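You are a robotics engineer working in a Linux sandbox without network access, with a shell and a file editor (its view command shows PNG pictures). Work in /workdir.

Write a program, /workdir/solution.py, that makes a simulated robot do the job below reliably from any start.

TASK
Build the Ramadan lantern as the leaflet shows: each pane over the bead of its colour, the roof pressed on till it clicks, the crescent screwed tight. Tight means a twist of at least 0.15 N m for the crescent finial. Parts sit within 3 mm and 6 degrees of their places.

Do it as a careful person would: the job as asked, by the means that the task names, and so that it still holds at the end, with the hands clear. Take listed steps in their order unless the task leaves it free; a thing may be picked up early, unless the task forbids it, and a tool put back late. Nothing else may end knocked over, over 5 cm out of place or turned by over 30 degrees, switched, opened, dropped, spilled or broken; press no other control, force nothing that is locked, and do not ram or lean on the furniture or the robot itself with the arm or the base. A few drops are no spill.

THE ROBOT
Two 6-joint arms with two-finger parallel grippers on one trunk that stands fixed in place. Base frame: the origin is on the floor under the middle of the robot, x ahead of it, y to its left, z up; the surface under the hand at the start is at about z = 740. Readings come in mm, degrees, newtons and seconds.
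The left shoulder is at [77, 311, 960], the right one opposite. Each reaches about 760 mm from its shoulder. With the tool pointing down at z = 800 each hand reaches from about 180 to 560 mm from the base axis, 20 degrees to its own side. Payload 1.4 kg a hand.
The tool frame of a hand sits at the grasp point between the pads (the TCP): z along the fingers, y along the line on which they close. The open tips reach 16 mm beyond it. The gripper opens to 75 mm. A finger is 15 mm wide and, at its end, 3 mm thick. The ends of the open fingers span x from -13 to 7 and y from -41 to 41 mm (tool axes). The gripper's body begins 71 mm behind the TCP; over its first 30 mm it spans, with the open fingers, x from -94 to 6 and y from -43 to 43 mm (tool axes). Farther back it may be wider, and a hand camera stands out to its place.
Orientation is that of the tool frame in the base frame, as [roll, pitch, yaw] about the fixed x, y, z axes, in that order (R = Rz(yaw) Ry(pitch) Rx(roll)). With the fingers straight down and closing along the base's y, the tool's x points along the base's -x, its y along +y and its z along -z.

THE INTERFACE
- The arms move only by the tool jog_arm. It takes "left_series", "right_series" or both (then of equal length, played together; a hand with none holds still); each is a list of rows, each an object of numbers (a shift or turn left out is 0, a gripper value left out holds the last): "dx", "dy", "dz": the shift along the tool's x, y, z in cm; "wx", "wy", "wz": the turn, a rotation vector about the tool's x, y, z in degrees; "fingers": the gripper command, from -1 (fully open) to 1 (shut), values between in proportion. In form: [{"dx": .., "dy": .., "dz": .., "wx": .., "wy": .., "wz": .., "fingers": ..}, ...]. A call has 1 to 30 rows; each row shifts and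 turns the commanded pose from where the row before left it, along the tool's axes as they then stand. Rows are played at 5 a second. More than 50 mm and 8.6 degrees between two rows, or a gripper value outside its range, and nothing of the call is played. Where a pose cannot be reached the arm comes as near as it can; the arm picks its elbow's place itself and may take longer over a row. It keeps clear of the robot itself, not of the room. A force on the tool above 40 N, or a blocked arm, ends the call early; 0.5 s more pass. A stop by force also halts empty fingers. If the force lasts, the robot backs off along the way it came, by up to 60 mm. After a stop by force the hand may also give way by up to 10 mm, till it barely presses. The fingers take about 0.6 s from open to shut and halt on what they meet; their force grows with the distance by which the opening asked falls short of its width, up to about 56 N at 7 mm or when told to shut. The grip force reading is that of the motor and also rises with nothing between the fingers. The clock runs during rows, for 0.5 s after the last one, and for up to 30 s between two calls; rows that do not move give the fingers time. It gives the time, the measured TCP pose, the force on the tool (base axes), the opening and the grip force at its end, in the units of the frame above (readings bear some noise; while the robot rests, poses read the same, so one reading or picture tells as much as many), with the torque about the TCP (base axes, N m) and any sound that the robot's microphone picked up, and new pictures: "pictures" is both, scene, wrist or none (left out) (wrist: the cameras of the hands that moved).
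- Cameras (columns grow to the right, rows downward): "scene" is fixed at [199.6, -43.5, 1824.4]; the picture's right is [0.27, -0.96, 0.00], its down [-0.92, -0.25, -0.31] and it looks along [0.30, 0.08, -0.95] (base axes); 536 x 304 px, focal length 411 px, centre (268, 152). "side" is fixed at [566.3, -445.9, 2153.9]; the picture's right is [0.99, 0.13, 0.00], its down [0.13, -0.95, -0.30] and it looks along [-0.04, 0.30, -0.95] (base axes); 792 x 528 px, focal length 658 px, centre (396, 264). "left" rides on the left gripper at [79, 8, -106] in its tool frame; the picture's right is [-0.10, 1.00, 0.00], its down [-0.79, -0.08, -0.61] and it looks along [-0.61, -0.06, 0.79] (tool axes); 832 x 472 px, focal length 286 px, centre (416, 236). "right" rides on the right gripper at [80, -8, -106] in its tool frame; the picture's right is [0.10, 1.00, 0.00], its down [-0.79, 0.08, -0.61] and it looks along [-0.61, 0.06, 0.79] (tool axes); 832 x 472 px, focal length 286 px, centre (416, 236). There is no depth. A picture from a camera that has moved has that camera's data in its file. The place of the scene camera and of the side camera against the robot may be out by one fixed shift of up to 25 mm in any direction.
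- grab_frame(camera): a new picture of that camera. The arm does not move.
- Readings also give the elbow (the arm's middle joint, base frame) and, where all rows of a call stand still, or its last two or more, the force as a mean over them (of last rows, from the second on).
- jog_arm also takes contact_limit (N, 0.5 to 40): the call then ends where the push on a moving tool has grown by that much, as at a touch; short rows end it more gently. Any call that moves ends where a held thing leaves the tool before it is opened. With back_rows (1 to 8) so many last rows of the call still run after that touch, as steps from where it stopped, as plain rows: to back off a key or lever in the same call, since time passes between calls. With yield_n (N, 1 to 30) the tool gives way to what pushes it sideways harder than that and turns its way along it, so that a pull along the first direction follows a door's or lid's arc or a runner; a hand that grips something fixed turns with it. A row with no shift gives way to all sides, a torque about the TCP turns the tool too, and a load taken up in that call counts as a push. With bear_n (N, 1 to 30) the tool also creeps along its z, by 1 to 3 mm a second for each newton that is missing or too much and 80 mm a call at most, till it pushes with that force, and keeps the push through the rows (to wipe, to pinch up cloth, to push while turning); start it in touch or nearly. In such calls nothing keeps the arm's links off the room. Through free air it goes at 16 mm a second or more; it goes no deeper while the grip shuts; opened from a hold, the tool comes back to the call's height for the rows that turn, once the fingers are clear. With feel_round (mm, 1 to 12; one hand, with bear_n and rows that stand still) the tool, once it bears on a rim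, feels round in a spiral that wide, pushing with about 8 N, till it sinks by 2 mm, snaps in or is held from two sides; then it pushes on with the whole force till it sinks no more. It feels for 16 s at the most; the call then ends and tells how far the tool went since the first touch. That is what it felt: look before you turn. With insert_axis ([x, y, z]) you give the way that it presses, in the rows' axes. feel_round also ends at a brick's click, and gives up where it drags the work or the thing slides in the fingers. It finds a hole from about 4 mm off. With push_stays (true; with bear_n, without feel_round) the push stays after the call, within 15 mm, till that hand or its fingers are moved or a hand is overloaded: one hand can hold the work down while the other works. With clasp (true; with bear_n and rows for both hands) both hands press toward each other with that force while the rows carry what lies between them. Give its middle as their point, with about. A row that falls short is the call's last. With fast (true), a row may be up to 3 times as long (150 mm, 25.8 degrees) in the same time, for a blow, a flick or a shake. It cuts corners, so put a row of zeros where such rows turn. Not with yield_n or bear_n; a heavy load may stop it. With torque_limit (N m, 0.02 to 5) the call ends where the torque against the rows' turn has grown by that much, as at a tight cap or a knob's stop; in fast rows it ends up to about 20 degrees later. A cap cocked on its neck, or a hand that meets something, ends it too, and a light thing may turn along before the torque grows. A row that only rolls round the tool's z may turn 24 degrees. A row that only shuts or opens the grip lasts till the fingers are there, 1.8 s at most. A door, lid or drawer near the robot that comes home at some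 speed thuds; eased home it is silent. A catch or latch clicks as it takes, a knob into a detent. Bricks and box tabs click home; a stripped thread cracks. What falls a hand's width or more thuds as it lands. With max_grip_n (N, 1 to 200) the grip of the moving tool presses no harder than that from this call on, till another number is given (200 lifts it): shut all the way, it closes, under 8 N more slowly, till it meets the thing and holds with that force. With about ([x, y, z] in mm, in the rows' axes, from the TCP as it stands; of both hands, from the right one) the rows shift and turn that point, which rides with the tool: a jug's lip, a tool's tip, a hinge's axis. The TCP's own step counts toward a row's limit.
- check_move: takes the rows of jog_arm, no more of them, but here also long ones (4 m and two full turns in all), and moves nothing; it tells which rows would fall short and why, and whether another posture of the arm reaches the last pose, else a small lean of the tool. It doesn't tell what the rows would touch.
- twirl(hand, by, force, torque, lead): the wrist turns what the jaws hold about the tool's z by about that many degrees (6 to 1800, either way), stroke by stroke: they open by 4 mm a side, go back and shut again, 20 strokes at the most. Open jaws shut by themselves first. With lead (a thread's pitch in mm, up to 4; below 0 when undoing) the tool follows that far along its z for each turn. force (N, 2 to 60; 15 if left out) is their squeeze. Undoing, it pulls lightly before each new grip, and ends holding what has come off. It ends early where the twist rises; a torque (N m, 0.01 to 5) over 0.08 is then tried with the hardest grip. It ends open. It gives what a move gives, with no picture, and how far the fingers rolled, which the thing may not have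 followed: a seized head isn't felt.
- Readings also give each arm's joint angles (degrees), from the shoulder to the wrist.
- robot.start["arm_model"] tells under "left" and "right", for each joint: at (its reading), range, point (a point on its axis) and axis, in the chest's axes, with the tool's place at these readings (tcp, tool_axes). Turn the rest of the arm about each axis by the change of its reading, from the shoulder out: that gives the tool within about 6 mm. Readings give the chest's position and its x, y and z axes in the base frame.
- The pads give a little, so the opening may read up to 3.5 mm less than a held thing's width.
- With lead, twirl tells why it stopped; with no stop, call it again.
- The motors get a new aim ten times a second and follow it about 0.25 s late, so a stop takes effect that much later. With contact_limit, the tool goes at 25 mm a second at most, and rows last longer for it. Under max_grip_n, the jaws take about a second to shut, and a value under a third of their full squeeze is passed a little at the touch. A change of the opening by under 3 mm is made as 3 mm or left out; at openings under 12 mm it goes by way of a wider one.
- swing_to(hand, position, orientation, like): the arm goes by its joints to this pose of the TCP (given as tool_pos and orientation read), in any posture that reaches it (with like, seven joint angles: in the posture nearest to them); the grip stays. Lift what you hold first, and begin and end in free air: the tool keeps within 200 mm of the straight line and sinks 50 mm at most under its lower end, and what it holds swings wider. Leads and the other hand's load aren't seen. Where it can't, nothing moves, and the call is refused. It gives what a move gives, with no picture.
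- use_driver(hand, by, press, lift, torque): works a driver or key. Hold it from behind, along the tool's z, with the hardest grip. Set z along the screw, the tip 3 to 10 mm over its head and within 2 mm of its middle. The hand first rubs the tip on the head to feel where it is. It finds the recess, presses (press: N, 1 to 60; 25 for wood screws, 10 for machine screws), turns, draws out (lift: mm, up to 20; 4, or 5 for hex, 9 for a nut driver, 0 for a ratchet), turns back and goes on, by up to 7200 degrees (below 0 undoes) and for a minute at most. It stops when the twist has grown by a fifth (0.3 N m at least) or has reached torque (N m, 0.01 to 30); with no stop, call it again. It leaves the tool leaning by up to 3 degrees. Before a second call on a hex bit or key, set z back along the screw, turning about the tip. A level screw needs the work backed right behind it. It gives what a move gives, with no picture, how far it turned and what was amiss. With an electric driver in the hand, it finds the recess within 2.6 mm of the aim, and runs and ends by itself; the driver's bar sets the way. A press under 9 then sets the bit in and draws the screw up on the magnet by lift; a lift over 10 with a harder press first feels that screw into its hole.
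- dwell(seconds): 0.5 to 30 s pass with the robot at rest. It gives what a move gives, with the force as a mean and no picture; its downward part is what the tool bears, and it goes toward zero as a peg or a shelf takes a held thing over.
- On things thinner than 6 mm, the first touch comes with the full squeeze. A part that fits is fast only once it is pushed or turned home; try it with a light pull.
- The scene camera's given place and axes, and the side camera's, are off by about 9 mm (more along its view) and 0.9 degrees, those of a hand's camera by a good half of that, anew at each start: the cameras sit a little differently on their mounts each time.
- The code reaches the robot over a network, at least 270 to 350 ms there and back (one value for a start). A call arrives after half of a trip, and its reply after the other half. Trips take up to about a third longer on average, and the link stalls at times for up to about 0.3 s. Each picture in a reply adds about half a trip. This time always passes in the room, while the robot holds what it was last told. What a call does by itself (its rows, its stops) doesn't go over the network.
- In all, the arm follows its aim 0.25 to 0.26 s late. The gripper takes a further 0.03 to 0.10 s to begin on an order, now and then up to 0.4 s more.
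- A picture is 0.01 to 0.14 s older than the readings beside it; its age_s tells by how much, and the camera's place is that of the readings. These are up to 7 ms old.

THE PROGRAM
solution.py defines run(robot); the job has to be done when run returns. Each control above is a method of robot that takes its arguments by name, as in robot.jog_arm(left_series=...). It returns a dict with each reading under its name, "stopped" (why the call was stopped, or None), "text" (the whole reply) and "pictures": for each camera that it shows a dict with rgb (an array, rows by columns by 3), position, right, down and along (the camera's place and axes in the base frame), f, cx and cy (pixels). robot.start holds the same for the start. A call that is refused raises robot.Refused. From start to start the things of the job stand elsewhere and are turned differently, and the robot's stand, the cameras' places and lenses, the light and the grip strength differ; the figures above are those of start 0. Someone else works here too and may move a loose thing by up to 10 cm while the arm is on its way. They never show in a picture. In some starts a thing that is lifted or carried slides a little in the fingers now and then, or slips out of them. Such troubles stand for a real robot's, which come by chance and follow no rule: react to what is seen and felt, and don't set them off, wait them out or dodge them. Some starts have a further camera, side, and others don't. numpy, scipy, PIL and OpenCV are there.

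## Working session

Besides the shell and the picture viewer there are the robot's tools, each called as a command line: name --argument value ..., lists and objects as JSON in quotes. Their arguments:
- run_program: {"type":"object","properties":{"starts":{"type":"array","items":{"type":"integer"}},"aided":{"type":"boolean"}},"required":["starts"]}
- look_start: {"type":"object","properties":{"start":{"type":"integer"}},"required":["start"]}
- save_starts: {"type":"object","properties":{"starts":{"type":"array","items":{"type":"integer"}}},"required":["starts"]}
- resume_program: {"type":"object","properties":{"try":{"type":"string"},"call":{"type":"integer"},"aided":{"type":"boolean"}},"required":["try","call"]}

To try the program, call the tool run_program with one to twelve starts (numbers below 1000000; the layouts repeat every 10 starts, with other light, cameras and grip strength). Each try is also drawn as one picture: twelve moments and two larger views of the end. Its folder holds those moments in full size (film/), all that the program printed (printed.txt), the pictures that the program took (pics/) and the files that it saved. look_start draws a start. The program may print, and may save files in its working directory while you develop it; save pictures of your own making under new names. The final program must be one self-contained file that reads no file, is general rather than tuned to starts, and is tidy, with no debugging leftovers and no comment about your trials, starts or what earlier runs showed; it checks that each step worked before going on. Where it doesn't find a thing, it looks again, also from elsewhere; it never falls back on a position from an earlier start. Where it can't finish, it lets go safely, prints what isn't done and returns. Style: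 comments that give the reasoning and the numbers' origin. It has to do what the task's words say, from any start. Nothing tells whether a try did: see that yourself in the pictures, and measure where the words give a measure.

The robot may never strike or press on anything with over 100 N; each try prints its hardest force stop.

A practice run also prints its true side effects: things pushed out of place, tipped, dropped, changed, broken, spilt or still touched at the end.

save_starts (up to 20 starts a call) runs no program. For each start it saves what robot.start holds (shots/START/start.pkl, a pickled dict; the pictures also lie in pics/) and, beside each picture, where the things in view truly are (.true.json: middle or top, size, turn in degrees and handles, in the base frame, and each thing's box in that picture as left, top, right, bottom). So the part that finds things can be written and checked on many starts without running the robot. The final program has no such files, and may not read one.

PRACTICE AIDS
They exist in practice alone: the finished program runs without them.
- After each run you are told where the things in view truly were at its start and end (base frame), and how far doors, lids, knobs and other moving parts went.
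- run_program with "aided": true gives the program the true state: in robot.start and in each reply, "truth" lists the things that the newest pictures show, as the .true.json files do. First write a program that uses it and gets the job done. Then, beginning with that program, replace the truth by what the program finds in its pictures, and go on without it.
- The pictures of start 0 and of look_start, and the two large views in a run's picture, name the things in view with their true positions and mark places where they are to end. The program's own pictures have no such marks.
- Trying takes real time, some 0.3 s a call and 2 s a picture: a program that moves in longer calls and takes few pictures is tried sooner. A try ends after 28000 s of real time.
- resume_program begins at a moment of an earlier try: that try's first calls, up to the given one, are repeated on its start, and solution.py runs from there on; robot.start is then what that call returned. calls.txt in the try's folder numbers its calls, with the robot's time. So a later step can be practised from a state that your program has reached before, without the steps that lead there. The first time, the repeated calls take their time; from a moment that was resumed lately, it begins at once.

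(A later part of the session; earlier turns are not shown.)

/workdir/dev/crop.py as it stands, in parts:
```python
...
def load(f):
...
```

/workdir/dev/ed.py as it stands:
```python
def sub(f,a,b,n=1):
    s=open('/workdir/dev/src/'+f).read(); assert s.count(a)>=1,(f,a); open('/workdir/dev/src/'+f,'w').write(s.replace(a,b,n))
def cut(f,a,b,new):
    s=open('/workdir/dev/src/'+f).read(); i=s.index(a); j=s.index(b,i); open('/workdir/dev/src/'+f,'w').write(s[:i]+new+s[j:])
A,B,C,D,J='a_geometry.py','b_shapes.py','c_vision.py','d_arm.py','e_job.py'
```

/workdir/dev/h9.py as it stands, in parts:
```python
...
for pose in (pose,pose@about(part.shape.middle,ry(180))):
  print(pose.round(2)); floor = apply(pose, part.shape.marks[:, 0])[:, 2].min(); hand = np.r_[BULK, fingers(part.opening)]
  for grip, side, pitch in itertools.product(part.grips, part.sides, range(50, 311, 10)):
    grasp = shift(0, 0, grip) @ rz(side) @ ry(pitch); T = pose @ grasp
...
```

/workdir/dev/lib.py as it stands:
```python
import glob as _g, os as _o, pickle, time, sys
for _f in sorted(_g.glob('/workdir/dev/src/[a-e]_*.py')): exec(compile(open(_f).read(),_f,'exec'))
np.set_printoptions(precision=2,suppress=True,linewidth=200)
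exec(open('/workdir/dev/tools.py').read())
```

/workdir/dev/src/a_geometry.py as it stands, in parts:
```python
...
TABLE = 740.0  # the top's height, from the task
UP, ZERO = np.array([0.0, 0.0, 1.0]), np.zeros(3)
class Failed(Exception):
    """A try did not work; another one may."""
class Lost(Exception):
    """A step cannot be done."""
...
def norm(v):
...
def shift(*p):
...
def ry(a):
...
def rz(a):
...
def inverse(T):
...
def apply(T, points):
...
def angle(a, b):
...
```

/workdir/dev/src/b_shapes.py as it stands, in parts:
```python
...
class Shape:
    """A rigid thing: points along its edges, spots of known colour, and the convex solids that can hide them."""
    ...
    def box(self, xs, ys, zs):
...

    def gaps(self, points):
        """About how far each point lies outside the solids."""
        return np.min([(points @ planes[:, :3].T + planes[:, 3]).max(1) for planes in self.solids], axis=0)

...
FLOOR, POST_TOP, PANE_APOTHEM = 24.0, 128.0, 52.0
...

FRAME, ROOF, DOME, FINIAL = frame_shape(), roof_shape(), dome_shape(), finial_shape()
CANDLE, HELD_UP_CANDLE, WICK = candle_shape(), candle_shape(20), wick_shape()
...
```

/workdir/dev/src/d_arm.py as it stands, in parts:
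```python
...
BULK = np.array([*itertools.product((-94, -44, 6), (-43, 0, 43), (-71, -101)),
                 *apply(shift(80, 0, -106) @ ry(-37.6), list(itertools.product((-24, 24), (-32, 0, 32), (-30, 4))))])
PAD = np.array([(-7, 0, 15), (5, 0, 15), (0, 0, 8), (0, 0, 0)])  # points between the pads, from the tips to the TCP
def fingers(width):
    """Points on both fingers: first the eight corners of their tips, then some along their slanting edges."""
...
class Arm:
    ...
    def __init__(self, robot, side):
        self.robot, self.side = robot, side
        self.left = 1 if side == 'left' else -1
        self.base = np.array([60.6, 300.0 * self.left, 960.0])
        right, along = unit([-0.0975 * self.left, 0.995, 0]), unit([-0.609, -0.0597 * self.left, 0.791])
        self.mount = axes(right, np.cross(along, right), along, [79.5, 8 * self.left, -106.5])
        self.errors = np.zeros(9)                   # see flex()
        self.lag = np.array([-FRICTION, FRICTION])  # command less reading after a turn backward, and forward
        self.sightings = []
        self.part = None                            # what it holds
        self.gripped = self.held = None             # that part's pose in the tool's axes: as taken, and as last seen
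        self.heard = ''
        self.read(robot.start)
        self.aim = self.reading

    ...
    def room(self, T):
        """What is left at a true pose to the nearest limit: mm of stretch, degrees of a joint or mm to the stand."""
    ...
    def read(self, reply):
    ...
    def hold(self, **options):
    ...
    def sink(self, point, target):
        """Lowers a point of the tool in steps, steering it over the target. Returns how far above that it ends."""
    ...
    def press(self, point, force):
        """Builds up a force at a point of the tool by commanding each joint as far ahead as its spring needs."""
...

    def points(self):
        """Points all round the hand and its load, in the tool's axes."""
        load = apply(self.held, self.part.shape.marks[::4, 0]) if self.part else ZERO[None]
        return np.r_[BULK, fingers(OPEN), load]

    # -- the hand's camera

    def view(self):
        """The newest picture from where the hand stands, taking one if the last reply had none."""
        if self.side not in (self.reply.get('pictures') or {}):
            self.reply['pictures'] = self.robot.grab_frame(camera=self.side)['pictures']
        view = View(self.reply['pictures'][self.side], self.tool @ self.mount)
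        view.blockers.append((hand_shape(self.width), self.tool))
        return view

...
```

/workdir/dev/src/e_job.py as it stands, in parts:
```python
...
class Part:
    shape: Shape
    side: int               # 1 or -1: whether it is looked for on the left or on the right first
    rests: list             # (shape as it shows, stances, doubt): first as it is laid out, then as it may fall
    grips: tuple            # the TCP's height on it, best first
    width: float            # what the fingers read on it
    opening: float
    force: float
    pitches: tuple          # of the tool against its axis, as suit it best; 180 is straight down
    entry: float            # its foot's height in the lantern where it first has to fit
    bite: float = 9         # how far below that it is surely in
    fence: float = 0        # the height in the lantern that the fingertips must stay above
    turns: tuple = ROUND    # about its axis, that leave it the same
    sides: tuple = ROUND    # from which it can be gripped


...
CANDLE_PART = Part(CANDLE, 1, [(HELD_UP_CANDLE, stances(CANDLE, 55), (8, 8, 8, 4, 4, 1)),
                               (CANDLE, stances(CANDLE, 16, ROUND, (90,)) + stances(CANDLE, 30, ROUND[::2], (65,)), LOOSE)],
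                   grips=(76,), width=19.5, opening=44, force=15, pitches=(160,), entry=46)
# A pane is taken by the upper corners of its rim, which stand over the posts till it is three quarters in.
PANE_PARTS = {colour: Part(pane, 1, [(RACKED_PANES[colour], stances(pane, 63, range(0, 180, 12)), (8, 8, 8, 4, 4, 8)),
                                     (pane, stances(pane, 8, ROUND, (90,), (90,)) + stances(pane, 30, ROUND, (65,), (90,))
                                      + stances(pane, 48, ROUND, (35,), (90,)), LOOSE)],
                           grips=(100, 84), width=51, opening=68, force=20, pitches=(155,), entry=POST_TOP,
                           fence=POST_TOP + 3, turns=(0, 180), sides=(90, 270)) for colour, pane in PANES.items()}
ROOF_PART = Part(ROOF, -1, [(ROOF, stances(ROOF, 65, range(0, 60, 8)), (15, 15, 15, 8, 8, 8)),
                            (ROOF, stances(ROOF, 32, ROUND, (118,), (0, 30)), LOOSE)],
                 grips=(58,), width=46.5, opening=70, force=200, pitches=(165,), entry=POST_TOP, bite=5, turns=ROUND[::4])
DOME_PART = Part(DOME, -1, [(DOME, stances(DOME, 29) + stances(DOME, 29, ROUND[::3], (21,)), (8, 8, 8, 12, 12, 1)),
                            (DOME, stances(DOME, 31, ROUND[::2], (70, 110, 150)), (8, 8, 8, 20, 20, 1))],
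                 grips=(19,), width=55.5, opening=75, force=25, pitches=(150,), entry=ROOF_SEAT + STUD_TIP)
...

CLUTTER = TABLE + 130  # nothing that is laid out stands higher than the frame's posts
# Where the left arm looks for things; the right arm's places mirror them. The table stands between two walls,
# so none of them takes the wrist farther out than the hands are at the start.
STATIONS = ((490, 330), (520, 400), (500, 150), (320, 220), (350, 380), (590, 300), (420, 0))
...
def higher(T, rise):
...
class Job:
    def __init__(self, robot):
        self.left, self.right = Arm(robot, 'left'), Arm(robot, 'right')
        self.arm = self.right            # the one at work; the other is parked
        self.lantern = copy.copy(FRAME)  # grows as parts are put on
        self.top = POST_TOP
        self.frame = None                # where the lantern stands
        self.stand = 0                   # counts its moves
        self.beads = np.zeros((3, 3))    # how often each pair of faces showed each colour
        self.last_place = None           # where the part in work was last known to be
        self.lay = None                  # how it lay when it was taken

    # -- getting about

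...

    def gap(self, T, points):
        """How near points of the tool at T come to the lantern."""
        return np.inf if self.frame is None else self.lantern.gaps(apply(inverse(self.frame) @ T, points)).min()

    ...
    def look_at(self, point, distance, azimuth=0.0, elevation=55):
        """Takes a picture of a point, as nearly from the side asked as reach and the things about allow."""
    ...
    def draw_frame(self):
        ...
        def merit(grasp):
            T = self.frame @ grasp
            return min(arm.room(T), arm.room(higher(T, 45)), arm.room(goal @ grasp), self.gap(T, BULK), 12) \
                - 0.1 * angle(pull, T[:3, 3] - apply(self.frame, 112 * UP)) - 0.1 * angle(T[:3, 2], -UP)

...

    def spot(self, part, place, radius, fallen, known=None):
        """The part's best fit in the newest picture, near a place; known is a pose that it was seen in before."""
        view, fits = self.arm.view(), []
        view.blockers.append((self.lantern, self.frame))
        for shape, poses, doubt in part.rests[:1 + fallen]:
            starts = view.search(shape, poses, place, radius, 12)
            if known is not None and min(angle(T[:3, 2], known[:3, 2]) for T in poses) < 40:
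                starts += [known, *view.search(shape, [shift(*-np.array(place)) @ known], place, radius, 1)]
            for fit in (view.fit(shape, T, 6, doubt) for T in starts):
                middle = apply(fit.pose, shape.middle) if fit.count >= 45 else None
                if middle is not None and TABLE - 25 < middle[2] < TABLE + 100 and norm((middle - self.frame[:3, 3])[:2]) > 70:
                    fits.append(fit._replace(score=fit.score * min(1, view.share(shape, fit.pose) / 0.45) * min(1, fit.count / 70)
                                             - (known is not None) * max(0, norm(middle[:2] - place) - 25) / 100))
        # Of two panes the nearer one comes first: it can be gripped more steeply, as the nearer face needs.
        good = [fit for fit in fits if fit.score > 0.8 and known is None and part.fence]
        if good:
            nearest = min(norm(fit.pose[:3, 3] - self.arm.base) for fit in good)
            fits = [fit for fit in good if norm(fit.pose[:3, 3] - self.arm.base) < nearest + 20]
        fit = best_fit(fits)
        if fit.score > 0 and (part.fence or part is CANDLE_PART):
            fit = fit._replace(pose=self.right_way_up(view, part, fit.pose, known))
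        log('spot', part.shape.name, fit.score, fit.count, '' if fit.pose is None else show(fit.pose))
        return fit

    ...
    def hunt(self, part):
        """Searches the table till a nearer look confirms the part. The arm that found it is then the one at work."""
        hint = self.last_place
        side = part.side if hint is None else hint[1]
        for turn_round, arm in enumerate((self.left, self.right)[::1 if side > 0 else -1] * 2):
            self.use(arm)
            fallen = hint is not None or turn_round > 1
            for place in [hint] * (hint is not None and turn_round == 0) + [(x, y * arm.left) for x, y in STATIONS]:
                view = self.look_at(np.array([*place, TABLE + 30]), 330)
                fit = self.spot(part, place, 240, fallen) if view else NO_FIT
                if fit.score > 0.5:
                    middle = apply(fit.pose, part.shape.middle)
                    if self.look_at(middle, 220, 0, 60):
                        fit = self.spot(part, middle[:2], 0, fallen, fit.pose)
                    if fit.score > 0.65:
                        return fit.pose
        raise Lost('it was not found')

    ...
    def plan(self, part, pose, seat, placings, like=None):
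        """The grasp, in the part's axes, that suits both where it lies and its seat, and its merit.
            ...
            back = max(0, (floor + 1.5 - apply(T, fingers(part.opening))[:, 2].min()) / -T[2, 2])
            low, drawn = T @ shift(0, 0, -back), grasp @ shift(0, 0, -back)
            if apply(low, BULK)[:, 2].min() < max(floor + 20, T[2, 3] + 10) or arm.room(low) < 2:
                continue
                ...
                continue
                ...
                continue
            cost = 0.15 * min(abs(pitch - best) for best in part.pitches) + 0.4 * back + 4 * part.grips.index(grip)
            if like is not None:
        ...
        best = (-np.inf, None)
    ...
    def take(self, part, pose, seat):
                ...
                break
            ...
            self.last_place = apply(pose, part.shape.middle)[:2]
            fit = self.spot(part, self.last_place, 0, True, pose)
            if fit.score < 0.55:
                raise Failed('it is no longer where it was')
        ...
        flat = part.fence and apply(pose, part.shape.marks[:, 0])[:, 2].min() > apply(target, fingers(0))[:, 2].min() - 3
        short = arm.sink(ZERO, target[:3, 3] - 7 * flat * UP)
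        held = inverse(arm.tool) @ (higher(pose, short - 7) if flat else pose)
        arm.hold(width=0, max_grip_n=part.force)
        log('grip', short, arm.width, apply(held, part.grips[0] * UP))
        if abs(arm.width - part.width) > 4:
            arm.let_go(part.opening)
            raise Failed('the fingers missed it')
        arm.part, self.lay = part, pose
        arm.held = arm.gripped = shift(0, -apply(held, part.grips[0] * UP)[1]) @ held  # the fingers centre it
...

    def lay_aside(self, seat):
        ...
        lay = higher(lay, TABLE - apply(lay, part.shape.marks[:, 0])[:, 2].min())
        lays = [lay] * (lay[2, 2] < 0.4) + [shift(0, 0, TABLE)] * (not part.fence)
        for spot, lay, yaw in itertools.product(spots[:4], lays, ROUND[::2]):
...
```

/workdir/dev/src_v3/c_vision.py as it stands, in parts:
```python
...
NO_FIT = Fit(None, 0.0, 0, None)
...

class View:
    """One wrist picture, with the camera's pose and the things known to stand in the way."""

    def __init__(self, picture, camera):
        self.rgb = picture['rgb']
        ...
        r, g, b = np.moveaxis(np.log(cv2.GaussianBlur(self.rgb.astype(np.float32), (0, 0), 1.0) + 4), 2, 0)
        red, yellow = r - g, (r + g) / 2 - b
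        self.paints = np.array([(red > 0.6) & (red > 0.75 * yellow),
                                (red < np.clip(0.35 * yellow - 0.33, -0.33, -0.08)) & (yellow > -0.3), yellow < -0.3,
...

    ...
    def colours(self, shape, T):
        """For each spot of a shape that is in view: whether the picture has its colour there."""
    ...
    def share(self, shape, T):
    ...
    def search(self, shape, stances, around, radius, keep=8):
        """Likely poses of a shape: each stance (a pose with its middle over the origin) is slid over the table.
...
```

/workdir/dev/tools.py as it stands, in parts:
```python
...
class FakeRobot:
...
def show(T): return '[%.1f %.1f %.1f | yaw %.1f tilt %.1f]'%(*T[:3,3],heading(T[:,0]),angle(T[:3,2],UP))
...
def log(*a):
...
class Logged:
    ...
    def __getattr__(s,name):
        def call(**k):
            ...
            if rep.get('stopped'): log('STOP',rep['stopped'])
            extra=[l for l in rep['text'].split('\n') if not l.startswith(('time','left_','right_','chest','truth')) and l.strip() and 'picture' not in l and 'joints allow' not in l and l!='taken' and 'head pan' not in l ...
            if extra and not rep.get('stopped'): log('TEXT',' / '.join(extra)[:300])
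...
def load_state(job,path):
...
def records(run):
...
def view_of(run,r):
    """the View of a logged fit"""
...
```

```bash
cd /workdir/runs; python - <<'E'
import glob,re,collections,numpy as np
S=collections.defaultdict(lambda:[[],[],[]])
for f in glob.glob('02[1278]_*/out.txt'):
    if '134' in f: continue
    L=[l for l in open(f) if ' spot ' in l or ' plan ' in l or '=====' in l or ' grip ' in l or 'DROP' in l]
    seq=[]
    for l in L:
        if ' spot ' in l:
            m=re.match(r'#\d+ spot (.*?) (-?[\d.]+) (\d+)',l); seq.append((m[1].split()[-1],float(m[2])))
        elif ' plan ' in l: seq.append(None)
        elif ' grip ' in l:
            if None in seq:
                i=seq.index(None)
                if i>=2:
                    n=seq[i-1][0]; S[n][0].append(seq[i-2][1]); S[n][1].append(seq[i-1][1]); S[n][2]+= [s[1] for s in seq[i:] if s]
            seq=[]
        else: seq=[]
for n,v in S.items():
    print(n); [print('   ',len(x),np.sort(x)[:8],np.median(x)) for x in v]
E
```

```text
candle
    20 [0.79 0.81 0.83 0.88 0.88 0.88 0.91 0.91] 0.935
    20 [0.85 0.88 0.89 0.9  0.91 0.94 0.96 0.96] 0.98
    50 [0.73 0.74 0.75 0.75 0.79 0.84 0.84 0.84] 0.95
pane
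    38 [0.78 0.79 0.81 0.82 0.82 0.82 0.84 0.85] 0.92
    38 [0.65 0.68 0.71 0.76 0.78 0.79 0.82 0.82] 0.91
    106 [0.65 0.65 0.65 0.65 0.66 0.67 0.67 0.67] 0.865
roof
    7 [0.62 0.83 0.91 0.91 0.94 0.95 0.96] 0.91
    7 [0.84 0.85 0.92 0.93 0.93 0.93 0.95] 0.93
    14 [0.88 0.88 0.88 0.9  0.92 0.92 0.94 0.94] 0.94
dome
    6 [0.91 0.91 0.93 0.93 0.93 0.95] 0.93
    6 [0.88 0.92 0.93 0.93 0.96 0.96] 0.93
    17 [0.85 0.85 0.86 0.86 0.86 0.86 0.87 0.88] 0.88
finial
    7 [0.77 0.87 0.88 0.9  0.91 0.92 0.94] 0.9
    7 [0.81 0.86 0.9  0.92 0.93 0.93 0.94] 0.92
    14 [0.73 0.78 0.78 0.81 0.82 0.87 0.88 0.89] 0.885
```

```bash
cd /workdir/dev; python ov.py 028_start138 1.5 3 98,99,102 pane; python - <<'E'
import cv2,numpy as np
a=cv2.imread('/workdir/pics/m.png'); b=cv2.imread('/workdir/runs/028_start138/v099_left.png'); b=(255*(b/255.)**.7).astype(np.uint8)
W=np.zeros((a.shape[0]+472,max(a.shape[1],832),3),np.uint8); W[:a.shape[0],:a.shape[1]]=a; W[a.shape[0]:,:832]=b; cv2.imwrite('/workdir/pics/m.png',W)
E
grep -h "spot.*pane 0.[67]" ../runs/027*/out.txt | head -20
```

```text
98 red pane <genexpr> 0.95 128 [324.4 185.4 744.9 | yaw 34.7 tilt 87.5]
99 red pane <genexpr> 0.65 128 [379.6 100.0 750.8 | yaw -146.1 tilt 92.8]
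102 red pane <genexpr> 0.67 128 [379.0 99.4 749.3 | yaw -146.4 tilt 92.1]
#222 spot blue pane 0.78 100 [585.0 338.4 749.9 | yaw 95.2 tilt 1.4]
#71 spot red pane 0.77 100 [471.1 380.8 750.0 | yaw 91.0 tilt 1.4]
#205 spot blue pane 0.78 100 [470.4 303.8 751.6 | yaw 93.1 tilt 0.9]
#206 spot blue pane 0.76 100 [471.0 304.5 750.7 | yaw 89.7 tilt 1.1]
#236 spot blue pane 0.68 100 [542.6 383.2 749.3 | yaw 93.6 tilt 1.5]
#237 spot blue pane 0.67 100 [544.4 379.6 750.1 | yaw 92.2 tilt 1.4]
#238 spot blue pane 0.69 100 [543.8 379.5 750.1 | yaw 89.4 tilt 1.6]
#90 spot red pane 0.78 100 [585.0 420.1 741.5 | yaw 98.4 tilt 2.0]
#221 spot blue pane 0.76 100 [579.4 338.6 746.7 | yaw 96.1 tilt 3.2]
#222 spot blue pane 0.69 100 [582.8 335.7 747.1 | yaw 94.1 tilt 1.4]
#223 spot blue pane 0.71 100 [581.1 335.7 747.4 | yaw 97.3 tilt 2.5]
#154 spot green pane 0.79 100 [548.9 218.4 744.6 | yaw 97.4 tilt 0.8]
#186 spot blue pane 0.65 100 [534.8 295.2 745.2 | yaw 95.7 tilt 0.8]
#187 spot blue pane 0.68 100 [531.1 296.0 746.1 | yaw 97.2 tilt 2.4]
#188 spot blue pane 0.65 100 [530.8 296.1 746.9 | yaw 96.8 tilt 3.0]
#220 spot blue pane 0.79 100 [482.1 205.2 742.1 | yaw 97.6 tilt 0.5]
#221 spot blue pane 0.71 100 [478.7 207.0 743.1 | yaw 91.6 tilt 0.5]
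#222 spot blue pane 0.74 100 [470.3 209.0 752.7 | yaw 102.5 tilt 0.9]
#223 spot blue pane 0.71 100 [471.8 209.2 751.3 | yaw 100.5 tilt 1.0]
#239 spot blue pane 0.78 100 [594.1 182.6 746.8 | yaw 85.1 tilt 0.9]
```

View /workdir/pics/m.png

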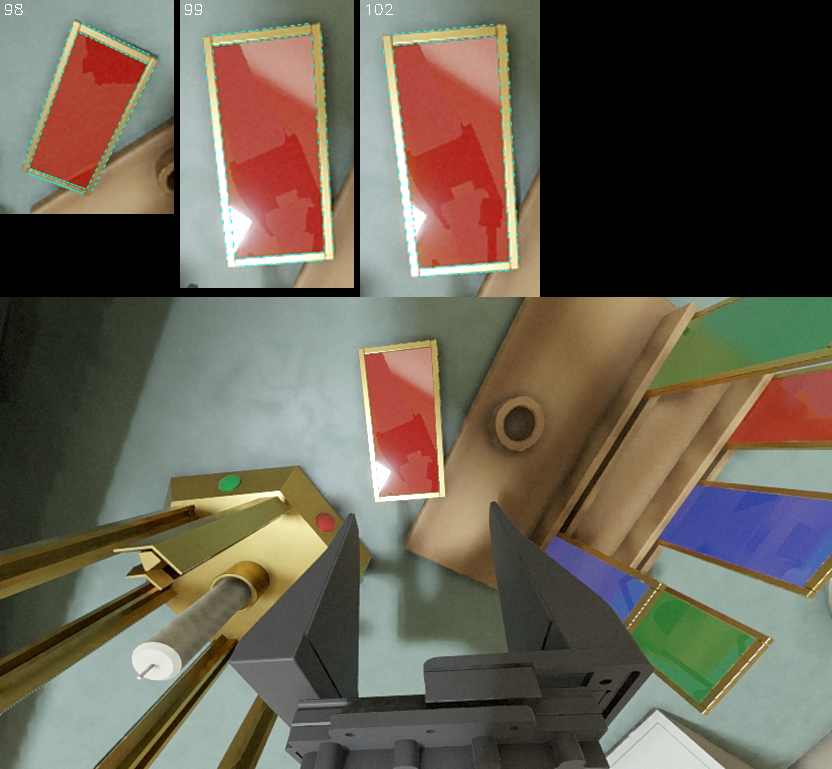

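```bash
cd /workdir/dev; grep "spot blue pane 0.[67]" ../runs/027*/out.txt | cut -c9-50 | head -20; python ov.py 027_start125 3 4 221,222,223 pane; cp ../pics/m.png /tmp/a.png;  python ov.py 027_start123 3 4 186,187,188 pane; python - <<'E'
import cv2,numpy as np
a=cv2.imread('/tmp/a.png'); b=cv2.imread('/workdir/pics/m.png')
W=np.zeros((a.shape[0]+b.shape[0],max(a.shape[1],b.shape[1]),3),np.uint8); W[:a.shape[0],:a.shape[1]]=a; W[a.shape[0]:,:b.shape[1]]=b; cv2.imwrite('/workdir/pics/m.png',W)
E
```

```text
027_start120/out.txt:#222 spot blue pane 0
027_start121/out.txt:#205 spot blue pane 0
027_start121/out.txt:#206 spot blue pane 0
027_start121/out.txt:#236 spot blue pane 0
027_start121/out.txt:#237 spot blue pane 0
027_start121/out.txt:#238 spot blue pane 0
027_start122/out.txt:#221 spot blue pane 0
027_start122/out.txt:#222 spot blue pane 0
027_start122/out.txt:#223 spot blue pane 0
027_start123/out.txt:#186 spot blue pane 0
027_start123/out.txt:#187 spot blue pane 0
027_start123/out.txt:#188 spot blue pane 0
027_start123/out.txt:#220 spot blue pane 0
027_start123/out.txt:#221 spot blue pane 0
027_start123/out.txt:#222 spot blue pane 0
027_start123/out.txt:#223 spot blue pane 0
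027_start125/out.txt:#239 spot blue pane 0
027_start125/out.txt:#240 spot blue pane 0
027_start125/out.txt:#241 spot blue pane 0
186 blue pane <genexpr> 0.65 100 [533.0 295.4 745.0 | yaw 97.2 tilt 1.9]
187 blue pane <genexpr> 0.68 100 [531.1 296.0 746.1 | yaw 97.2 tilt 2.4]
188 blue pane <genexpr> 0.65 100 [530.8 296.1 746.9 | yaw 96.8 tilt 3.0]Traceback (most recent call last):
  File "/workdir/dev/ov.py", line 16, in <module>
    sheet(ims,nc,'../pics/m.png')
    ~~~~~^^^^^^^^^^^^^^^^^^^^^^^^
  File "<string>", line 12, in sheet
ValueError: max() iterable argument is empty
```

```bash
cd /workdir/dev; python ov.py 027_start123 2.5 7 186,187,188,220,221,222,223 pane; sed -n '/#21[5-9] /,/#24[0-9] down/p' ../runs/027_start123/out.txt | cut -c1-140 | head -50
```

```text
186 blue pane <genexpr> 0.65 100 [533.0 295.4 745.0 | yaw 97.2 tilt 1.9]
187 blue pane <genexpr> 0.68 100 [531.1 296.0 746.1 | yaw 97.2 tilt 2.4]
188 blue pane <genexpr> 0.65 100 [530.8 296.1 746.9 | yaw 96.8 tilt 3.0]
220 blue pane <genexpr> 0.79 100 [482.1 205.2 742.1 | yaw 97.6 tilt 0.5]
221 blue pane <genexpr> 0.71 100 [478.4 207.0 743.1 | yaw 91.8 tilt 0.6]
222 blue pane <genexpr> 0.74 100 [473.1 209.1 750.1 | yaw 97.4 tilt 0.5]
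223 blue pane <genexpr> 0.71 100 [471.8 209.2 751.3 | yaw 100.5 tilt 1.0]
#216 down 0.67 [-0.56 -0.63  0.68  0.5  -0.52 -0.03]
#219 lantern 0.8 373 [304.5 7.0 739.9 | yaw -19.3 tilt 0.5]
#219 inspect 0.75 38 (0.93, array([-0.  ,  0.2 ,  0.06,  0.82, -0.06, -1.33]))
#219 took 68.97 4.44 410.8
#219 STATE 6
#219 ===== blue pane
#220 spot blue pane 0.79 100 [482.1 205.2 742.1 | yaw 97.6 tilt 0.5]
#221 spot blue pane 0.71 100 [478.7 207.0 743.1 | yaw 91.6 tilt 0.5]
#221 plan 66.94 155.0 [ -6.22  -0.52   1.42  -4.67 -11.6  -13.34]
#222 spot blue pane 0.74 100 [470.3 209.0 752.7 | yaw 102.5 tilt 0.9]
#222 plan 65.84 155.0 [ 7.75  2.41 -3.58 -4.67  0.73 -9.83]
#223 spot blue pane 0.71 100 [471.8 209.2 751.3 | yaw 100.5 tilt 1.0]
#223 plan 66.73 155.0 [-1.28  0.08  0.56  1.13 -0.4   1.68]
#231 grip -1.63 51.2 [-0.65 -0.43 -1.5 ]
#232 turn 17.02 0
#233 held 0.74 122 True [-1.   -0.49  1.09 -0.73 -1.05  0.06]
#233 follow 0.84 138 [304.7 5.0 739.4 | yaw -19.4 tilt 0.1]
#233 enter 17.1 [  3.86  -1.84 121.1   -0.79  -1.22   0.3 ]
#234 held 0.68 122 True [-0.87 -0.31  0.86 -0.54 -1.14  0.09]
#234 follow 0.82 151 [305.6 5.6 740.0 | yaw -19.3 tilt 0.4]
#234 enter 5.29 [  1.26   3.83 109.29   0.18  -0.32  -0.36]
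#244 sunk 0.33 [-1.21 -0.31 -8.68]
#245 held 0.67 122 True [-0.53 -0.47  0.45 -0.71 -1.34  0.43]
#245 follow 0.85 148 [304.4 5.1 739.5 | yaw -19.5 tilt 0.1]
#245 enter -7.89 [ 0.07 -1.49 96.11  0.75 -1.63 -0.23]
#247 down -0.81 [-0.12 -0.54 -0.81  0.16 -0.44  0.27]
```

View /workdir/pics/m.png

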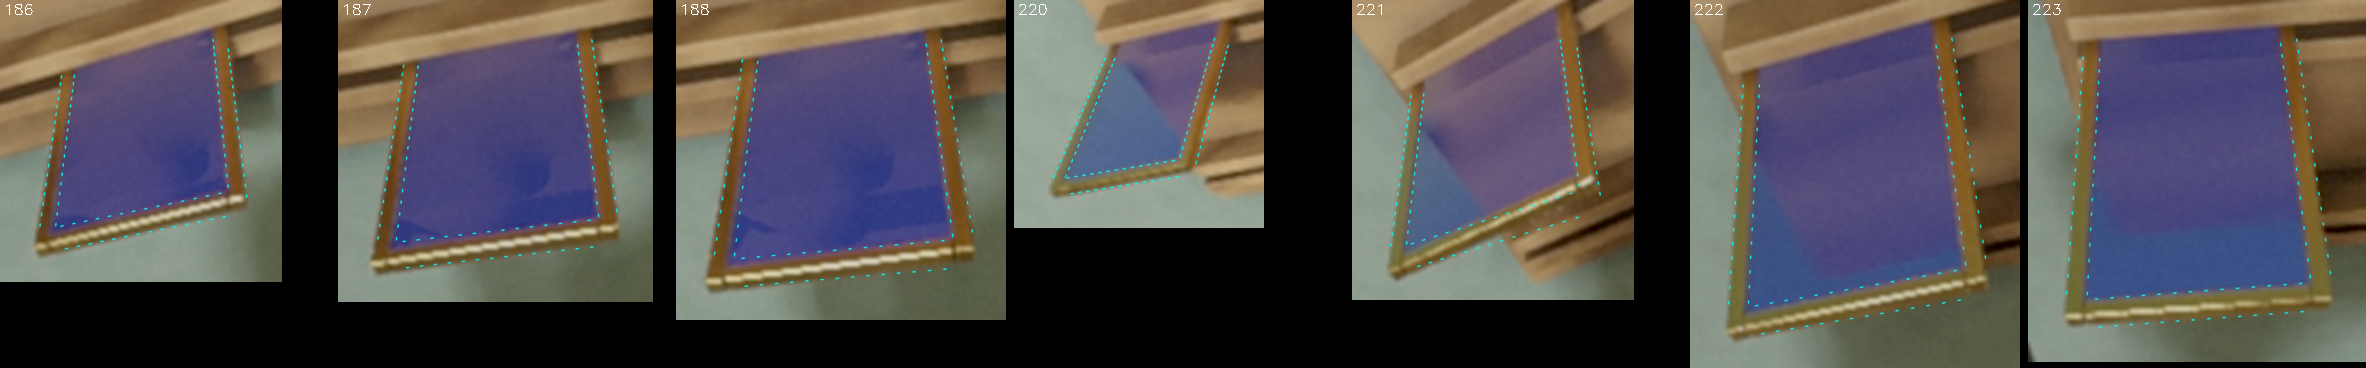

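```bash
cd /workdir/dev; cat > h10.py <<'E'
from lib import *
import glob,os,collections
def grey(rgb):
    h,w,_=rgb.shape
    p=np.log(cv2.blur(rgb[h*7//10:,w*3//8:w*5//8].astype(np.float32),(5,5)).reshape(-1,3)+4)
    r,g,b=np.median(p[p.sum(1)<np.median(p.sum(1))],axis=0)
    return np.array([r-g,(r+g)/2-b,g])
D=pickle.load(open('/tmp/colours.pkl','rb')); G={}
for k in {(d['run'],d['side']) for d in D}:
    fs=sorted(glob.glob('../runs/%s/v*_%s.png'%k))[:12]; V=np.array([grey(cv2.imread(f)[...,::-1]) for f in fs]); G[k]=np.median(V,0)
    if '134' in k[0] or '120' in k[0]: print(k); print(V.T)
print(np.median(list(G.values()),0),np.std(list(G.values()),0))
for name in ('candle','frame','roof','dome'):
    E=[d for d in D if d['name']==name and not (name=='candle' and '134' in d['run'])]
    V=np.array([np.median(d['vals'],0) for d in E]); X=np.array([G[d['run'],d['side']] for d in E])
    print(name,V.mean(0),V.std(0),[(np.polyfit(X[:,k],V[:,k],1)[0].round(2),(V[:,k]-.8*X[:,k]).std().round(3)) for k in(0,1)])
S=np.array([[s,*grey(cv2.imread(f'../shots/{s}/pics/000_{c}.png')[...,::-1])] for s in map(int,os.listdir('../shots')) for c in('left','right')]); print(np.percentile(S,[0,2,50,98,100],axis=0))
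E
python h10.py
```

```text
('028_start134', 'left')
[[-0.28 -0.3  -0.32 -0.32 -0.3  -0.32 -0.32 -0.32 -0.33 -0.32 -0.32 -0.32]
 [-0.17 -0.18 -0.2  -0.17 -0.23 -0.22 -0.24 -0.2  -0.2  -0.22 -0.23 -0.22]
 [ 3.34  3.22  2.88  2.89  3.48  3.26  3.31  3.15  3.11  3.16  3.3   3.26]]
('027_start120', 'right')
[[0.02 0.05 0.03 0.04 0.01 0.01 0.05 0.07 0.07 0.02 0.04 0.02]
 [0.1  0.19 0.19 0.19 0.18 0.2  0.2  0.21 0.25 0.16 0.16 0.15]
 [3.25 2.79 2.73 2.7  2.59 2.59 2.75 2.56 2.69 2.5  2.77 2.95]]
('027_start120', 'left')
[[0.09 0.09 0.11 0.11 0.08 0.07 0.08 0.07 0.07 0.08 0.07 0.07]
 [0.24 0.24 0.27 0.31 0.23 0.21 0.22 0.22 0.22 0.24 0.23 0.24]
 [3.08 2.99 2.67 2.77 3.2  2.98 2.99 2.86 2.95 2.81 3.02 2.85]]
[0.07 0.24 2.96] [0.08 0.09 0.17]
candle [0.07 0.25 4.84] [0.04 0.1  0.24] [(np.float64(0.71), np.float64(0.031)), (np.float64(0.51), np.float64(0.095))]
frame [0.14 0.9  4.23] [0.08 0.15 0.2 ] [(np.float64(0.76), np.float64(0.046)), (np.float64(0.87), np.float64(0.115))]
roof [0.27 1.04 4.29] [0.04 0.12 0.17] [(np.float64(0.87), np.float64(0.03)), (np.float64(-0.17), np.float64(0.122))]
dome [0.68 1.21 3.65] [0.05 0.14 0.26] [(np.float64(1.34), np.float64(0.043)), (np.float64(1.59), np.float64(0.126))]
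[[  0.    -0.28  -0.17   2.79]
 [  1.66  -0.04   0.06   2.95]
 [212.5    0.06   0.2    3.29]
 [256.34   0.14   0.32   3.55]
 [258.     0.17   0.37   3.61]]
```

```bash
cd /workdir/dev; cp -r src src_v4; cat > e1.py <<'E'
from ed import *
# white balance
sub(C,'''class View:
    """One wrist picture, with the camera's pose and the things known to stand in the way."""

    def __init__(self, picture, camera):''','''def colour_cast(rgb):
    """How much too red and too yellow a wrist picture is. The gripper, dark at its foot, serves as a grey card."""
    height, width, _ = rgb.shape
    patch = np.log(cv2.blur(rgb[height * 7 // 10:, width * 3 // 8:width * 5 // 8].astype(np.float32), (5, 5)) + 4)
    r, g, b = np.median(patch[patch.sum(2) <= np.median(patch.sum(2))], axis=0)
    # It reads 0.07 and 0.24 under the room's lamps; brighter things take on four fifths of a change in that.
    return 0.8 * (r - g - 0.07), 0.8 * ((r + g) / 2 - b - 0.24)


class View:
    """One wrist picture, with the camera's pose and the things known to stand in the way."""

    def __init__(self, picture, camera, cast=(0, 0)):''')
sub(C,"red, yellow = r - g, (r + g) / 2 - b\n","red, yellow = r - g - cast[0], (r + g) / 2 - b - cast[1]\n")
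sub(D,"        view = View(self.reply['pictures'][self.side], self.tool @ self.mount)\n",
"""        picture = self.reply['pictures'][self.side]
        self.casts.append(colour_cast(picture['rgb']))
        view = View(picture, self.tool @ self.mount, np.median(self.casts, axis=0))
""")
sub(D,"        self.sightings = []\n","        self.sightings, self.casts = [], []\n")
# hand model
sub(B,'''    def gaps(self, points):''','''    def points(self):
        """Points along all edges, and on the axis of the turned surfaces."""
        return np.r_[self.marks[:, 0], np.outer(self.limbs[:, 1], UP)]

    def gaps(self, points):''')
sub(B,'''FRAME, ROOF, DOME, FINIAL = frame''','''def body_shape():
    """What stands behind the fingers: the gripper's body as the task gives it, the wrist, and the camera on its rod."""
    s = Shape('body', 0)
    s.box((-94, 8), (-45, 45), (-101, -71))
    s.box((-80, -10), (-35, 35), (-220, -101))
    s.box((-10, 80), (-14, 14), (-135, -105))
    s.box((66, 104), (-24, 24), (-135, -92))
    return s


BODY = body_shape()
FRAME, ROOF, DOME, FINIAL = frame''')
cut(J,"    def gap(self, T, points):","    def view(self):",'''    def gap(self, T, points=BULK):
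        """How near the hand's body at T, and further points of the tool, come to the lantern and the neighbours."""
        gaps = [np.inf]
        for shape, pose in self.neighbours + [(self.lantern, self.frame)] * (self.frame is not None):
            seen = inverse(pose) @ T
            gaps += [shape.gaps(apply(seen, points)).min(), BODY.gaps(apply(inverse(seen), shape.points())).min()]
        return min(gaps)

''')
sub(J,"self.gap(T, BULK)","self.gap(T)",9)
sub(J,"        self.lay = None                  # how it lay when it was taken\n","        self.lay = None                  # how it lay when it was taken\n        self.neighbours = []             # (shape, pose) of what stands near a fallen part\n")
sub(J,"lays = [lay] * (lay[2, 2] < 0.4) + [shift(0, 0, TABLE)] * (not part.fence)","lays = ([lay] if lay[2, 2] < 0.4 else []) + ([] if part.fence else [shift(0, 0, TABLE)])")
sub(J,"    bite: float = 9 ","    sure: float = 0.65      # the least score of a fit that is trusted; the plainer the shape, the more it needs\n    bite: float = 9 ")
sub(J,"pitches=(160,), entry=46)","pitches=(160,), entry=46, sure=0.75)")
sub(J,"pitches=(155,), entry=POST_TOP,\n","pitches=(155,), entry=POST_TOP, sure=0.6,\n")
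cut(J,"    def spot(self, part, place","        # Of two panes",'''    def matches(self, view, rests, place, radius, known=None):
        """All fits of a part near a place, scored by edges and colour; known is a pose that it was seen in before."""
        for shape, poses, doubt in rests:
            starts = view.search(shape, poses, place, radius, 12)
            if known is not None and min(angle(T[:3, 2], known[:3, 2]) for T in poses) < 40:
                starts += [known, *view.search(shape, [shift(*-np.array(place)) @ known], place, radius, 1)]
            for fit in (view.fit(shape, T, 6, doubt) for T in starts):
                middle = apply(fit.pose, shape.middle) if fit.count >= 45 else None
                if middle is not None and TABLE - 25 < middle[2] < TABLE + 100 and norm((middle - self.frame[:3, 3])[:2]) > 70:
                    yield fit._replace(score=fit.score * min(1, view.share(shape, fit.pose) / 0.45) * min(1, fit.count / 70)
                                       - (known is not None) * max(0, norm(middle[:2] - place) - 25) / 100)

    def survey(self, views, middle):
        """Notes the parts that stand round a fallen one, so that the hand keeps clear of them."""
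        self.neighbours, middles = [], [middle]
        for view, part in itertools.product(views, (*PANE_PARTS.values(), CANDLE_PART, ROOF_PART, DOME_PART)):
            for fit in self.matches(view, part.rests[:1], middle[:2], 150):
                place = apply(fit.pose, part.shape.middle)
                if fit.score > part.sure and min(norm(place - other) for other in middles) > 20:
                    self.neighbours.append((part.shape, fit.pose))
                    middles.append(place)
        log('neighbours', [(shape.name, show(T)) for shape, T in self.neighbours])

    def spot(self, view, part, place, radius, fallen, known=None):
        """The part's best fit in a picture."""
        view.blockers.append((self.lantern, self.frame))
        fits = list(self.matches(view, part.rests[:1 + fallen], place, radius, known))
''')
cut(J,"                view = self.look_at(np.array([*place, TABLE + 30]), 330)","        raise Lost('it was not found')",'''                far = self.look_at(np.array([*place, TABLE + 30]), 330)
                fit = self.spot(far, part, place, 240, fallen) if far else NO_FIT
                if fit.score > part.sure - 0.15:
                    middle = apply(fit.pose, part.shape.middle)
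                    near = self.look_at(middle, 220, 0, 60)
                    if near:
                        fit = self.spot(near, part, middle[:2], 0, fallen, fit.pose)
                    if fit.score > part.sure:
                        if fallen:
                            self.survey(filter(None, (near, far)), apply(fit.pose, part.shape.middle))
                        return fit.pose
''')
sub(J,"fit = self.spot(part, self.last_place, 0, True, pose)\n            if fit.score < 0.55:","fit = self.spot(arm.view(), part, self.last_place, 0, True, pose)\n            if fit.score < part.sure - 0.1:")
sub(J,"        self.last_place = None\n        for _ in range(10):","        self.last_place, self.neighbours = None, []\n        for _ in range(10):")
# plan
cut(J,"        hand = np.r_[BULK, fingers(part.opening)]\n        for grip","            cost = 0.15",'''        hand, shut = np.r_[BULK, fingers(part.opening)], fingers(part.width)
        for grip, side, pitch in itertools.product(part.grips, part.sides, range(50, 311, 5)):
            grasp = shift(0, 0, grip) @ rz(first + side) @ ry(pitch)
            T = pose @ grasp
            if T[2, 2] > -0.6:
                continue
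            # The tips reach 16 beyond the TCP, so on a low part the hand stays back.
            back = max(0, (floor + (0 if part.fence else 1.5) - apply(T, shut)[:, 2].min()) / -T[2, 2])
            low, drawn = T @ shift(0, 0, -back), grasp @ shift(0, 0, -back)
            if apply(low, BULK)[:, 2].min() < max(RAILS + 4, T[2, 3] + 10) or arm.room(low) < 2:
                continue
            if part.shape.gaps(apply(drawn, PAD)).min() > 2.5 or part.shape.gaps(apply(drawn, np.r_[BULK, shut[8:]])).min() < 0:
                continue
            if min(self.gap(higher(low, rise), hand) for rise in (0, 45, 90)) < 5:
                continue
''')
sub(J,"CLUTTER = TABLE + 130  # nothing that is laid out stands higher than the frame's posts\n","CLUTTER = TABLE + 130  # nothing that is laid out stands higher than the frame's posts\nRAILS = TABLE + 32     # the top of the panes' rack\n")
cut(J,"        short = arm.sink(ZERO, target[:3, 3] - 7 * flat * UP)","        log('grip'",'''        short = arm.sink(ZERO, target[:3, 3] - 7 * flat * UP)
        held = inverse(arm.tool) @ (higher(pose, min(short - 7, 4)) if flat else pose)
        if part.shape.gaps(apply(inverse(held), PAD)).min() > 6:
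            raise Failed('something is in the way of the fingers')
        if flat:
            arm.press(ZERO, -6 * UP)
        arm.hold(width=0, max_grip_n=part.force)
''')
E
python e1.py; grep -n "\] \* (" src/*.py; grep -n "View(" *.py | head
```

```text
src/d_arm.py:82:        return errors[:6] + np.array([0, *errors[6:] * (levers - 0.6), 0, 0])
src/d_arm.py:196:        stopped = self.play(commands + commands[-1:] * ('pictures' in options), **options)
src/e_job.py:126:        for shape, pose in self.neighbours + [(self.lantern, self.frame)] * (self.frame is not None):
src/e_job.py:153:                         key=lambda change: change[0] / 60 + abs(change[1]) / 12 + change[2] * (abs(azimuth) + 1) / 20)
src/e_job.py:358:            for place in [hint] * (hint is not None and turn_round == 0) + [(x, y * arm.left) for x, y in STATIONS]:
a3.py:15:        side,m,rep=data[i]; v=View(rep['pictures'][side],np.eye(4))
e1.py:20:sub(D,"        view = View(self.reply['pictures'][self.side], self.tool @ self.mount)\n",
e1.py:23:        view = View(picture, self.tool @ self.mount, np.median(self.casts, axis=0))
h5.py:23:        v=View(dict(rgb=rgb.astype(np.uint8)[:8,:8],f=r['f'],cx=416,cy=236),r['camera']); v.rgb=rgb; v.blockers=[(hand_shape(r['tag'][2]),r['tag'][3])]
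h8.py:15:    cam=axes(p['right'],p['down'],p['along'],p['position']); v=View(p,cam)
tools.py:87:    v=View(dict(rgb=rgb,f=r['f'],cx=416,cy=236),r['camera']); v.blockers.append((hand_shape(width),tool)); v.tag=r['tag']; return v
```

```bash
cd /workdir/dev; python - <<'E'
from ed import *
sub(J,"""            gaps += [shape.gaps(apply(seen, points)).min(), BODY.gaps(apply(inverse(seen), shape.points())).min()]
""","""            if norm((T - pose)[:2, 3]) < 300:
                gaps += [shape.gaps(apply(seen, points)).min(), BODY.gaps(apply(inverse(seen), shape.points())).min()]
""")
s=open('tools.py').read()
s=s.replace("v=View(dict(rgb=rgb,f=r['f'],cx=416,cy=236),r['camera']); v.blockers","v=View(dict(rgb=rgb,f=r['f'],cx=416,cy=236),r['camera'],colour_cast(rgb)); v.blockers")
s=s.replace("and 'head pan' not in l]","and 'head pan' not in l and 'stops so far' not in l]")
open('tools.py','w').write(s)
E
cat > h11.py <<'E'
from lib import *
def setup(run,call,state):
    R=records(run); calls={r['call']:r for r in R if r['kind']=='call'}
    job=Job(FakeRobot(calls[call]['rep'])); st=load_state(job,f'../runs/{run}/state_{state}.pkl'); job.neighbours=[]
    V=lambda c: view_of(run,[r for r in R if r['kind']=='fit' and r['call']==c][-1])
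    return job,st,V,calls
job,st,V,calls=setup('028_start134',24,0)
for c in (24,25,38,39): job.spot(V(c),CANDLE_PART,(490,330),240,c>30)
for run,state,c,part,place in (('028_start134',3,271,PANE_PARTS['green'],(431,222)),('028_start136',0,41,CANDLE_PART,(371,248)),('028_start139',0,40,CANDLE_PART,(373,186)),('028_start138',1,97,PANE_PARTS['red'],(376,58))):
    job,st,V,calls=setup(run,c,state); t=time.time(); far,near=V(c),V(c+1)
    fit=job.spot(far,part,place,240,True); m=apply(fit.pose,part.shape.middle); fit=job.spot(near,part,m[:2],0,True,fit.pose); t1=time.time()
    job.survey((near,far),apply(fit.pose,part.shape.middle)); t2=time.time()
    print([(x['name'],x['centre']) for x in calls[c]['rep']['truth'] if 'pane' in x['name'] or 'candle' in x['name']])
    for seat in st['seats']:
        m,g=job.plan(part,fit.pose,seat,{}); print('  plan',m,g is not None and (angle(g[:3,2],UP),g[:3,3],show(fit.pose@g),job.gap(fit.pose@g)))
    print('  times',t1-t,t2-t1,time.time()-t2)
E
python h11.py; cat g4.py; python g4.py
```

```text
#23 wick 0.91 24
#23 wick 0.0 0
#23 spot candle 0.99 76 [408.8 335.8 755.7 | yaw 0.0 tilt 0.7]
#23 wick 0.67 24
#23 wick 0.0 0
#23 spot candle 0.98 76 [409.9 332.8 753.9 | yaw 0.0 tilt 0.8]
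#23 wick 0.88 24
#23 wick 0.0 0
#23 spot candle 0.97 76 [407.2 335.2 757.3 | yaw -0.0 tilt 0.8]
#23 wick 0.82 24
#23 wick 0.0 0
#23 spot candle 0.99 76 [408.8 332.9 754.6 | yaw 0.0 tilt 0.8]
#250 spot green pane 0.98 128 [424.0 216.5 745.2 | yaw 96.3 tilt 89.6]
#250 spot green pane 0.97 128 [423.8 215.3 744.9 | yaw 96.0 tilt 89.6]
#250 neighbours [('green pane', '[615.0 284.7 746.6 | yaw 83.9 tilt 2.7]'), ('blue pane', '[605.2 362.1 750.4 | yaw 98.4 tilt 0.4]'), ('blue pane', '[531.7 277.2 751.8 | yaw 96.4 tilt 2.7]'), ('candle', '[460.3 344.7 755.2 | yaw 0.0 tilt 0.6]')]
[('tall wax candle', [466.0, 335.0, 795.0]), ('red pane', [267.0, 0.0, 815.0]), ('green pane', [470.0, 209.0, 750.0]), ('blue pane', [536.0, 263.0, 803.0]), ('red pane', [369.0, 17.0, 815.0]), ('green pane', [610.0, 269.0, 803.0]), ('blue pane', [604.0, 345.0, 803.0]), ('pane board', [536.0, 340.0, 756.0])]
  plan -23.128370246675246 (80.0, array([ 0.  , 15.15, 81.33]), '[505.1 218.3 759.7 | yaw -177.7 tilt 157.2]', np.float64(11.046050781645022))
  plan -23.128370246675246 (80.0, array([ 0.  , 15.15, 81.33]), '[505.1 218.3 759.7 | yaw -177.7 tilt 157.2]', np.float64(11.046050781645022))
  times 2.6905100345611572 3.9614293575286865 0.12957978248596191
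#23 wick 0.98 24
#23 wick 0.04 24
#23 spot candle 0.93 89 [362.2 250.8 762.0 | yaw 25.2 tilt 106.7]
#23 wick 0.99 24
#23 wick 0.13 24
#23 spot candle 0.91 89 [362.9 249.5 760.4 | yaw 55.3 tilt 109.8]
#23 neighbours [('red pane', '[458.7 305.5 748.8 | yaw 82.9 tilt 2.2]'), ('green pane', '[463.2 379.7 749.3 | yaw 84.0 tilt 2.7]'), ('green pane', '[483.3 387.6 737.5 | yaw 108.9 tilt 2.9]'), ('blue pane', '[452.3 231.3 754.1 | yaw 66.3 tilt 0.5]')]
[('tall wax candle', [332.0, 247.0, 756.0]), ('red pane', [473.0, 300.0, 803.0]), ('green pane', [479.0, 376.0, 803.0]), ('blue pane', [467.0, 224.0, 803.0]), ('red pane', [552.0, 370.0, 803.0]), ('green pane', [540.0, 219.0, 803.0]), ('blue pane', [546.0, 294.0, 803.0]), ('pane board', [478.0, 300.0, 756.0])]
  plan -22.068067446434167 (69.99999999999999, array([-4.55, -2.25, 74.15]), '[291.5 249.8 740.0 | yaw 179.8 tilt 179.8]', np.float64(49.61894724831305))
  times 2.3248372077941895 3.6602249145507812 0.22327136993408203
#23 wick 1.0 24
#23 wick 0.4 24
#23 spot candle 0.95 79 [357.6 178.8 758.5 | yaw 89.8 tilt 95.8]
#23 wick 1.0 24
#23 wick 0.22 24
#23 spot candle 0.96 77 [357.2 175.9 756.5 | yaw 102.8 tilt 96.2]
#23 neighbours [('red pane', '[462.5 300.4 751.7 | yaw 121.3 tilt 4.2]'), ('blue pane', '[481.9 227.9 751.2 | yaw 98.1 tilt 2.8]')]
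[('tall wax candle', [333.0, 144.0, 750.0]), ('red pane', [476.0, 300.0, 803.0]), ('green pane', [464.0, 375.0, 803.0]), ('blue pane', [488.0, 225.0, 803.0]), ('red pane', [536.0, 387.0, 803.0]), ('green pane', [560.0, 237.0, 803.0]), ('blue pane', [548.0, 312.0, 803.0]), ('pane board', [481.0, 301.0, 756.0])]
  plan -21.13634845766241 (75.0, array([-9.41, -4.09, 73.25]), '[306.5 122.1 758.4 | yaw 44.9 tilt 162.9]', np.float64(5.2991189233316405))
  times 2.4328129291534424 3.223544120788574 0.477311372756958
#79 spot red pane 0.92 84 [322.1 190.5 747.1 | yaw 30.9 tilt 77.4]
#79 spot red pane 0.95 128 [324.8 185.2 743.8 | yaw 34.6 tilt 87.1]
#79 neighbours [('green pane', '[482.5 261.3 748.6 | yaw 98.9 tilt 0.8]'), ('green pane', '[502.2 140.4 747.3 | yaw 9.2 tilt 0.8]'), ('blue pane', '[494.0 108.0 748.4 | yaw 88.9 tilt 0.6]')]
[('tall wax candle', [299.0, 1.0, 807.0]), ('red pane', [342.0, 149.0, 749.0]), ('green pane', [464.0, 269.0, 803.0]), ('blue pane', [478.0, 118.0, 803.0]), ('red pane', [537.0, 276.0, 803.0]), ('green pane', [550.0, 124.0, 803.0]), ('blue pane', [544.0, 200.0, 803.0]), ('pane board', [476.0, 194.0, 756.0])]
  plan -20.432542321137035 (59.99999999999999, array([ 0.  , 10.5 , 93.94]), '[376.6 107.6 758.9 | yaw 120.9 tilt 146.7]', np.float64(5.799063085260556))
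  plan -20.432542321137035 (59.99999999999999, array([ 0.  , 10.5 , 93.94]), '[376.6 107.6 758.9 | yaw 120.9 tilt 146.7]', np.float64(5.799063085260556))
  times 2.6388556957244873 4.445210695266724 0.24262261390686035
from lib import *
R=records('027_start120'); rep=[r for r in R if r['kind']=='call'][-1]['rep']
job=Job(FakeRobot(rep)); job.frame=shift(312,10,TABLE)@rz(38); part=PANE_PARTS['red']
job.lantern=FRAME.joined(CANDLE,shift(0,0,FLOOR),False)
for k in range(6): job.lantern=job.lantern.joined(PANES['red'],rz(60*k)@shift(0,PANE_APOTHEM,FLOOR),False)
for extra in (0,20,40):
  print('extra',extra)
  for arm in (job.left,job.right):
    job.arm=arm
    for pitch in (115,120,125,130,135,140,155,205,225,235,240,245):
        held=inverse(shift(0,0,100)@rz(90)@ry(pitch)); row=[]
        job.release_height=lambda *a: Job.release_height(job,*a)+extra
        for f in range(6):
            row.append(round(job.best_turn(part,rz(60*f)@shift(0,PANE_APOTHEM,FLOOR),held)[0]))
        print(' ',arm.side,pitch,round(job.release_height(part,shift(0,52,FLOOR),held)),row)
extra 0Traceback (most recent call last):
  File "/workdir/dev/g4.py", line 15, in <module>
    print(' ',arm.side,pitch,round(job.release_height(part,shift(0,52,FLOOR),held)),row)
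                                   ~~~~~~~~~~~~~~~~~~^^^^^^^^^^^^^^^^^^^^^^^^^^^^^
  File "/workdir/dev/g4.py", line 12, in <lambda>
    job.release_height=lambda *a: Job.release_height(job,*a)+extra
                                  ^^^^^^^^^^^^^^^^^^
AttributeError: type object 'Job' has no attribute 'release_height'
```

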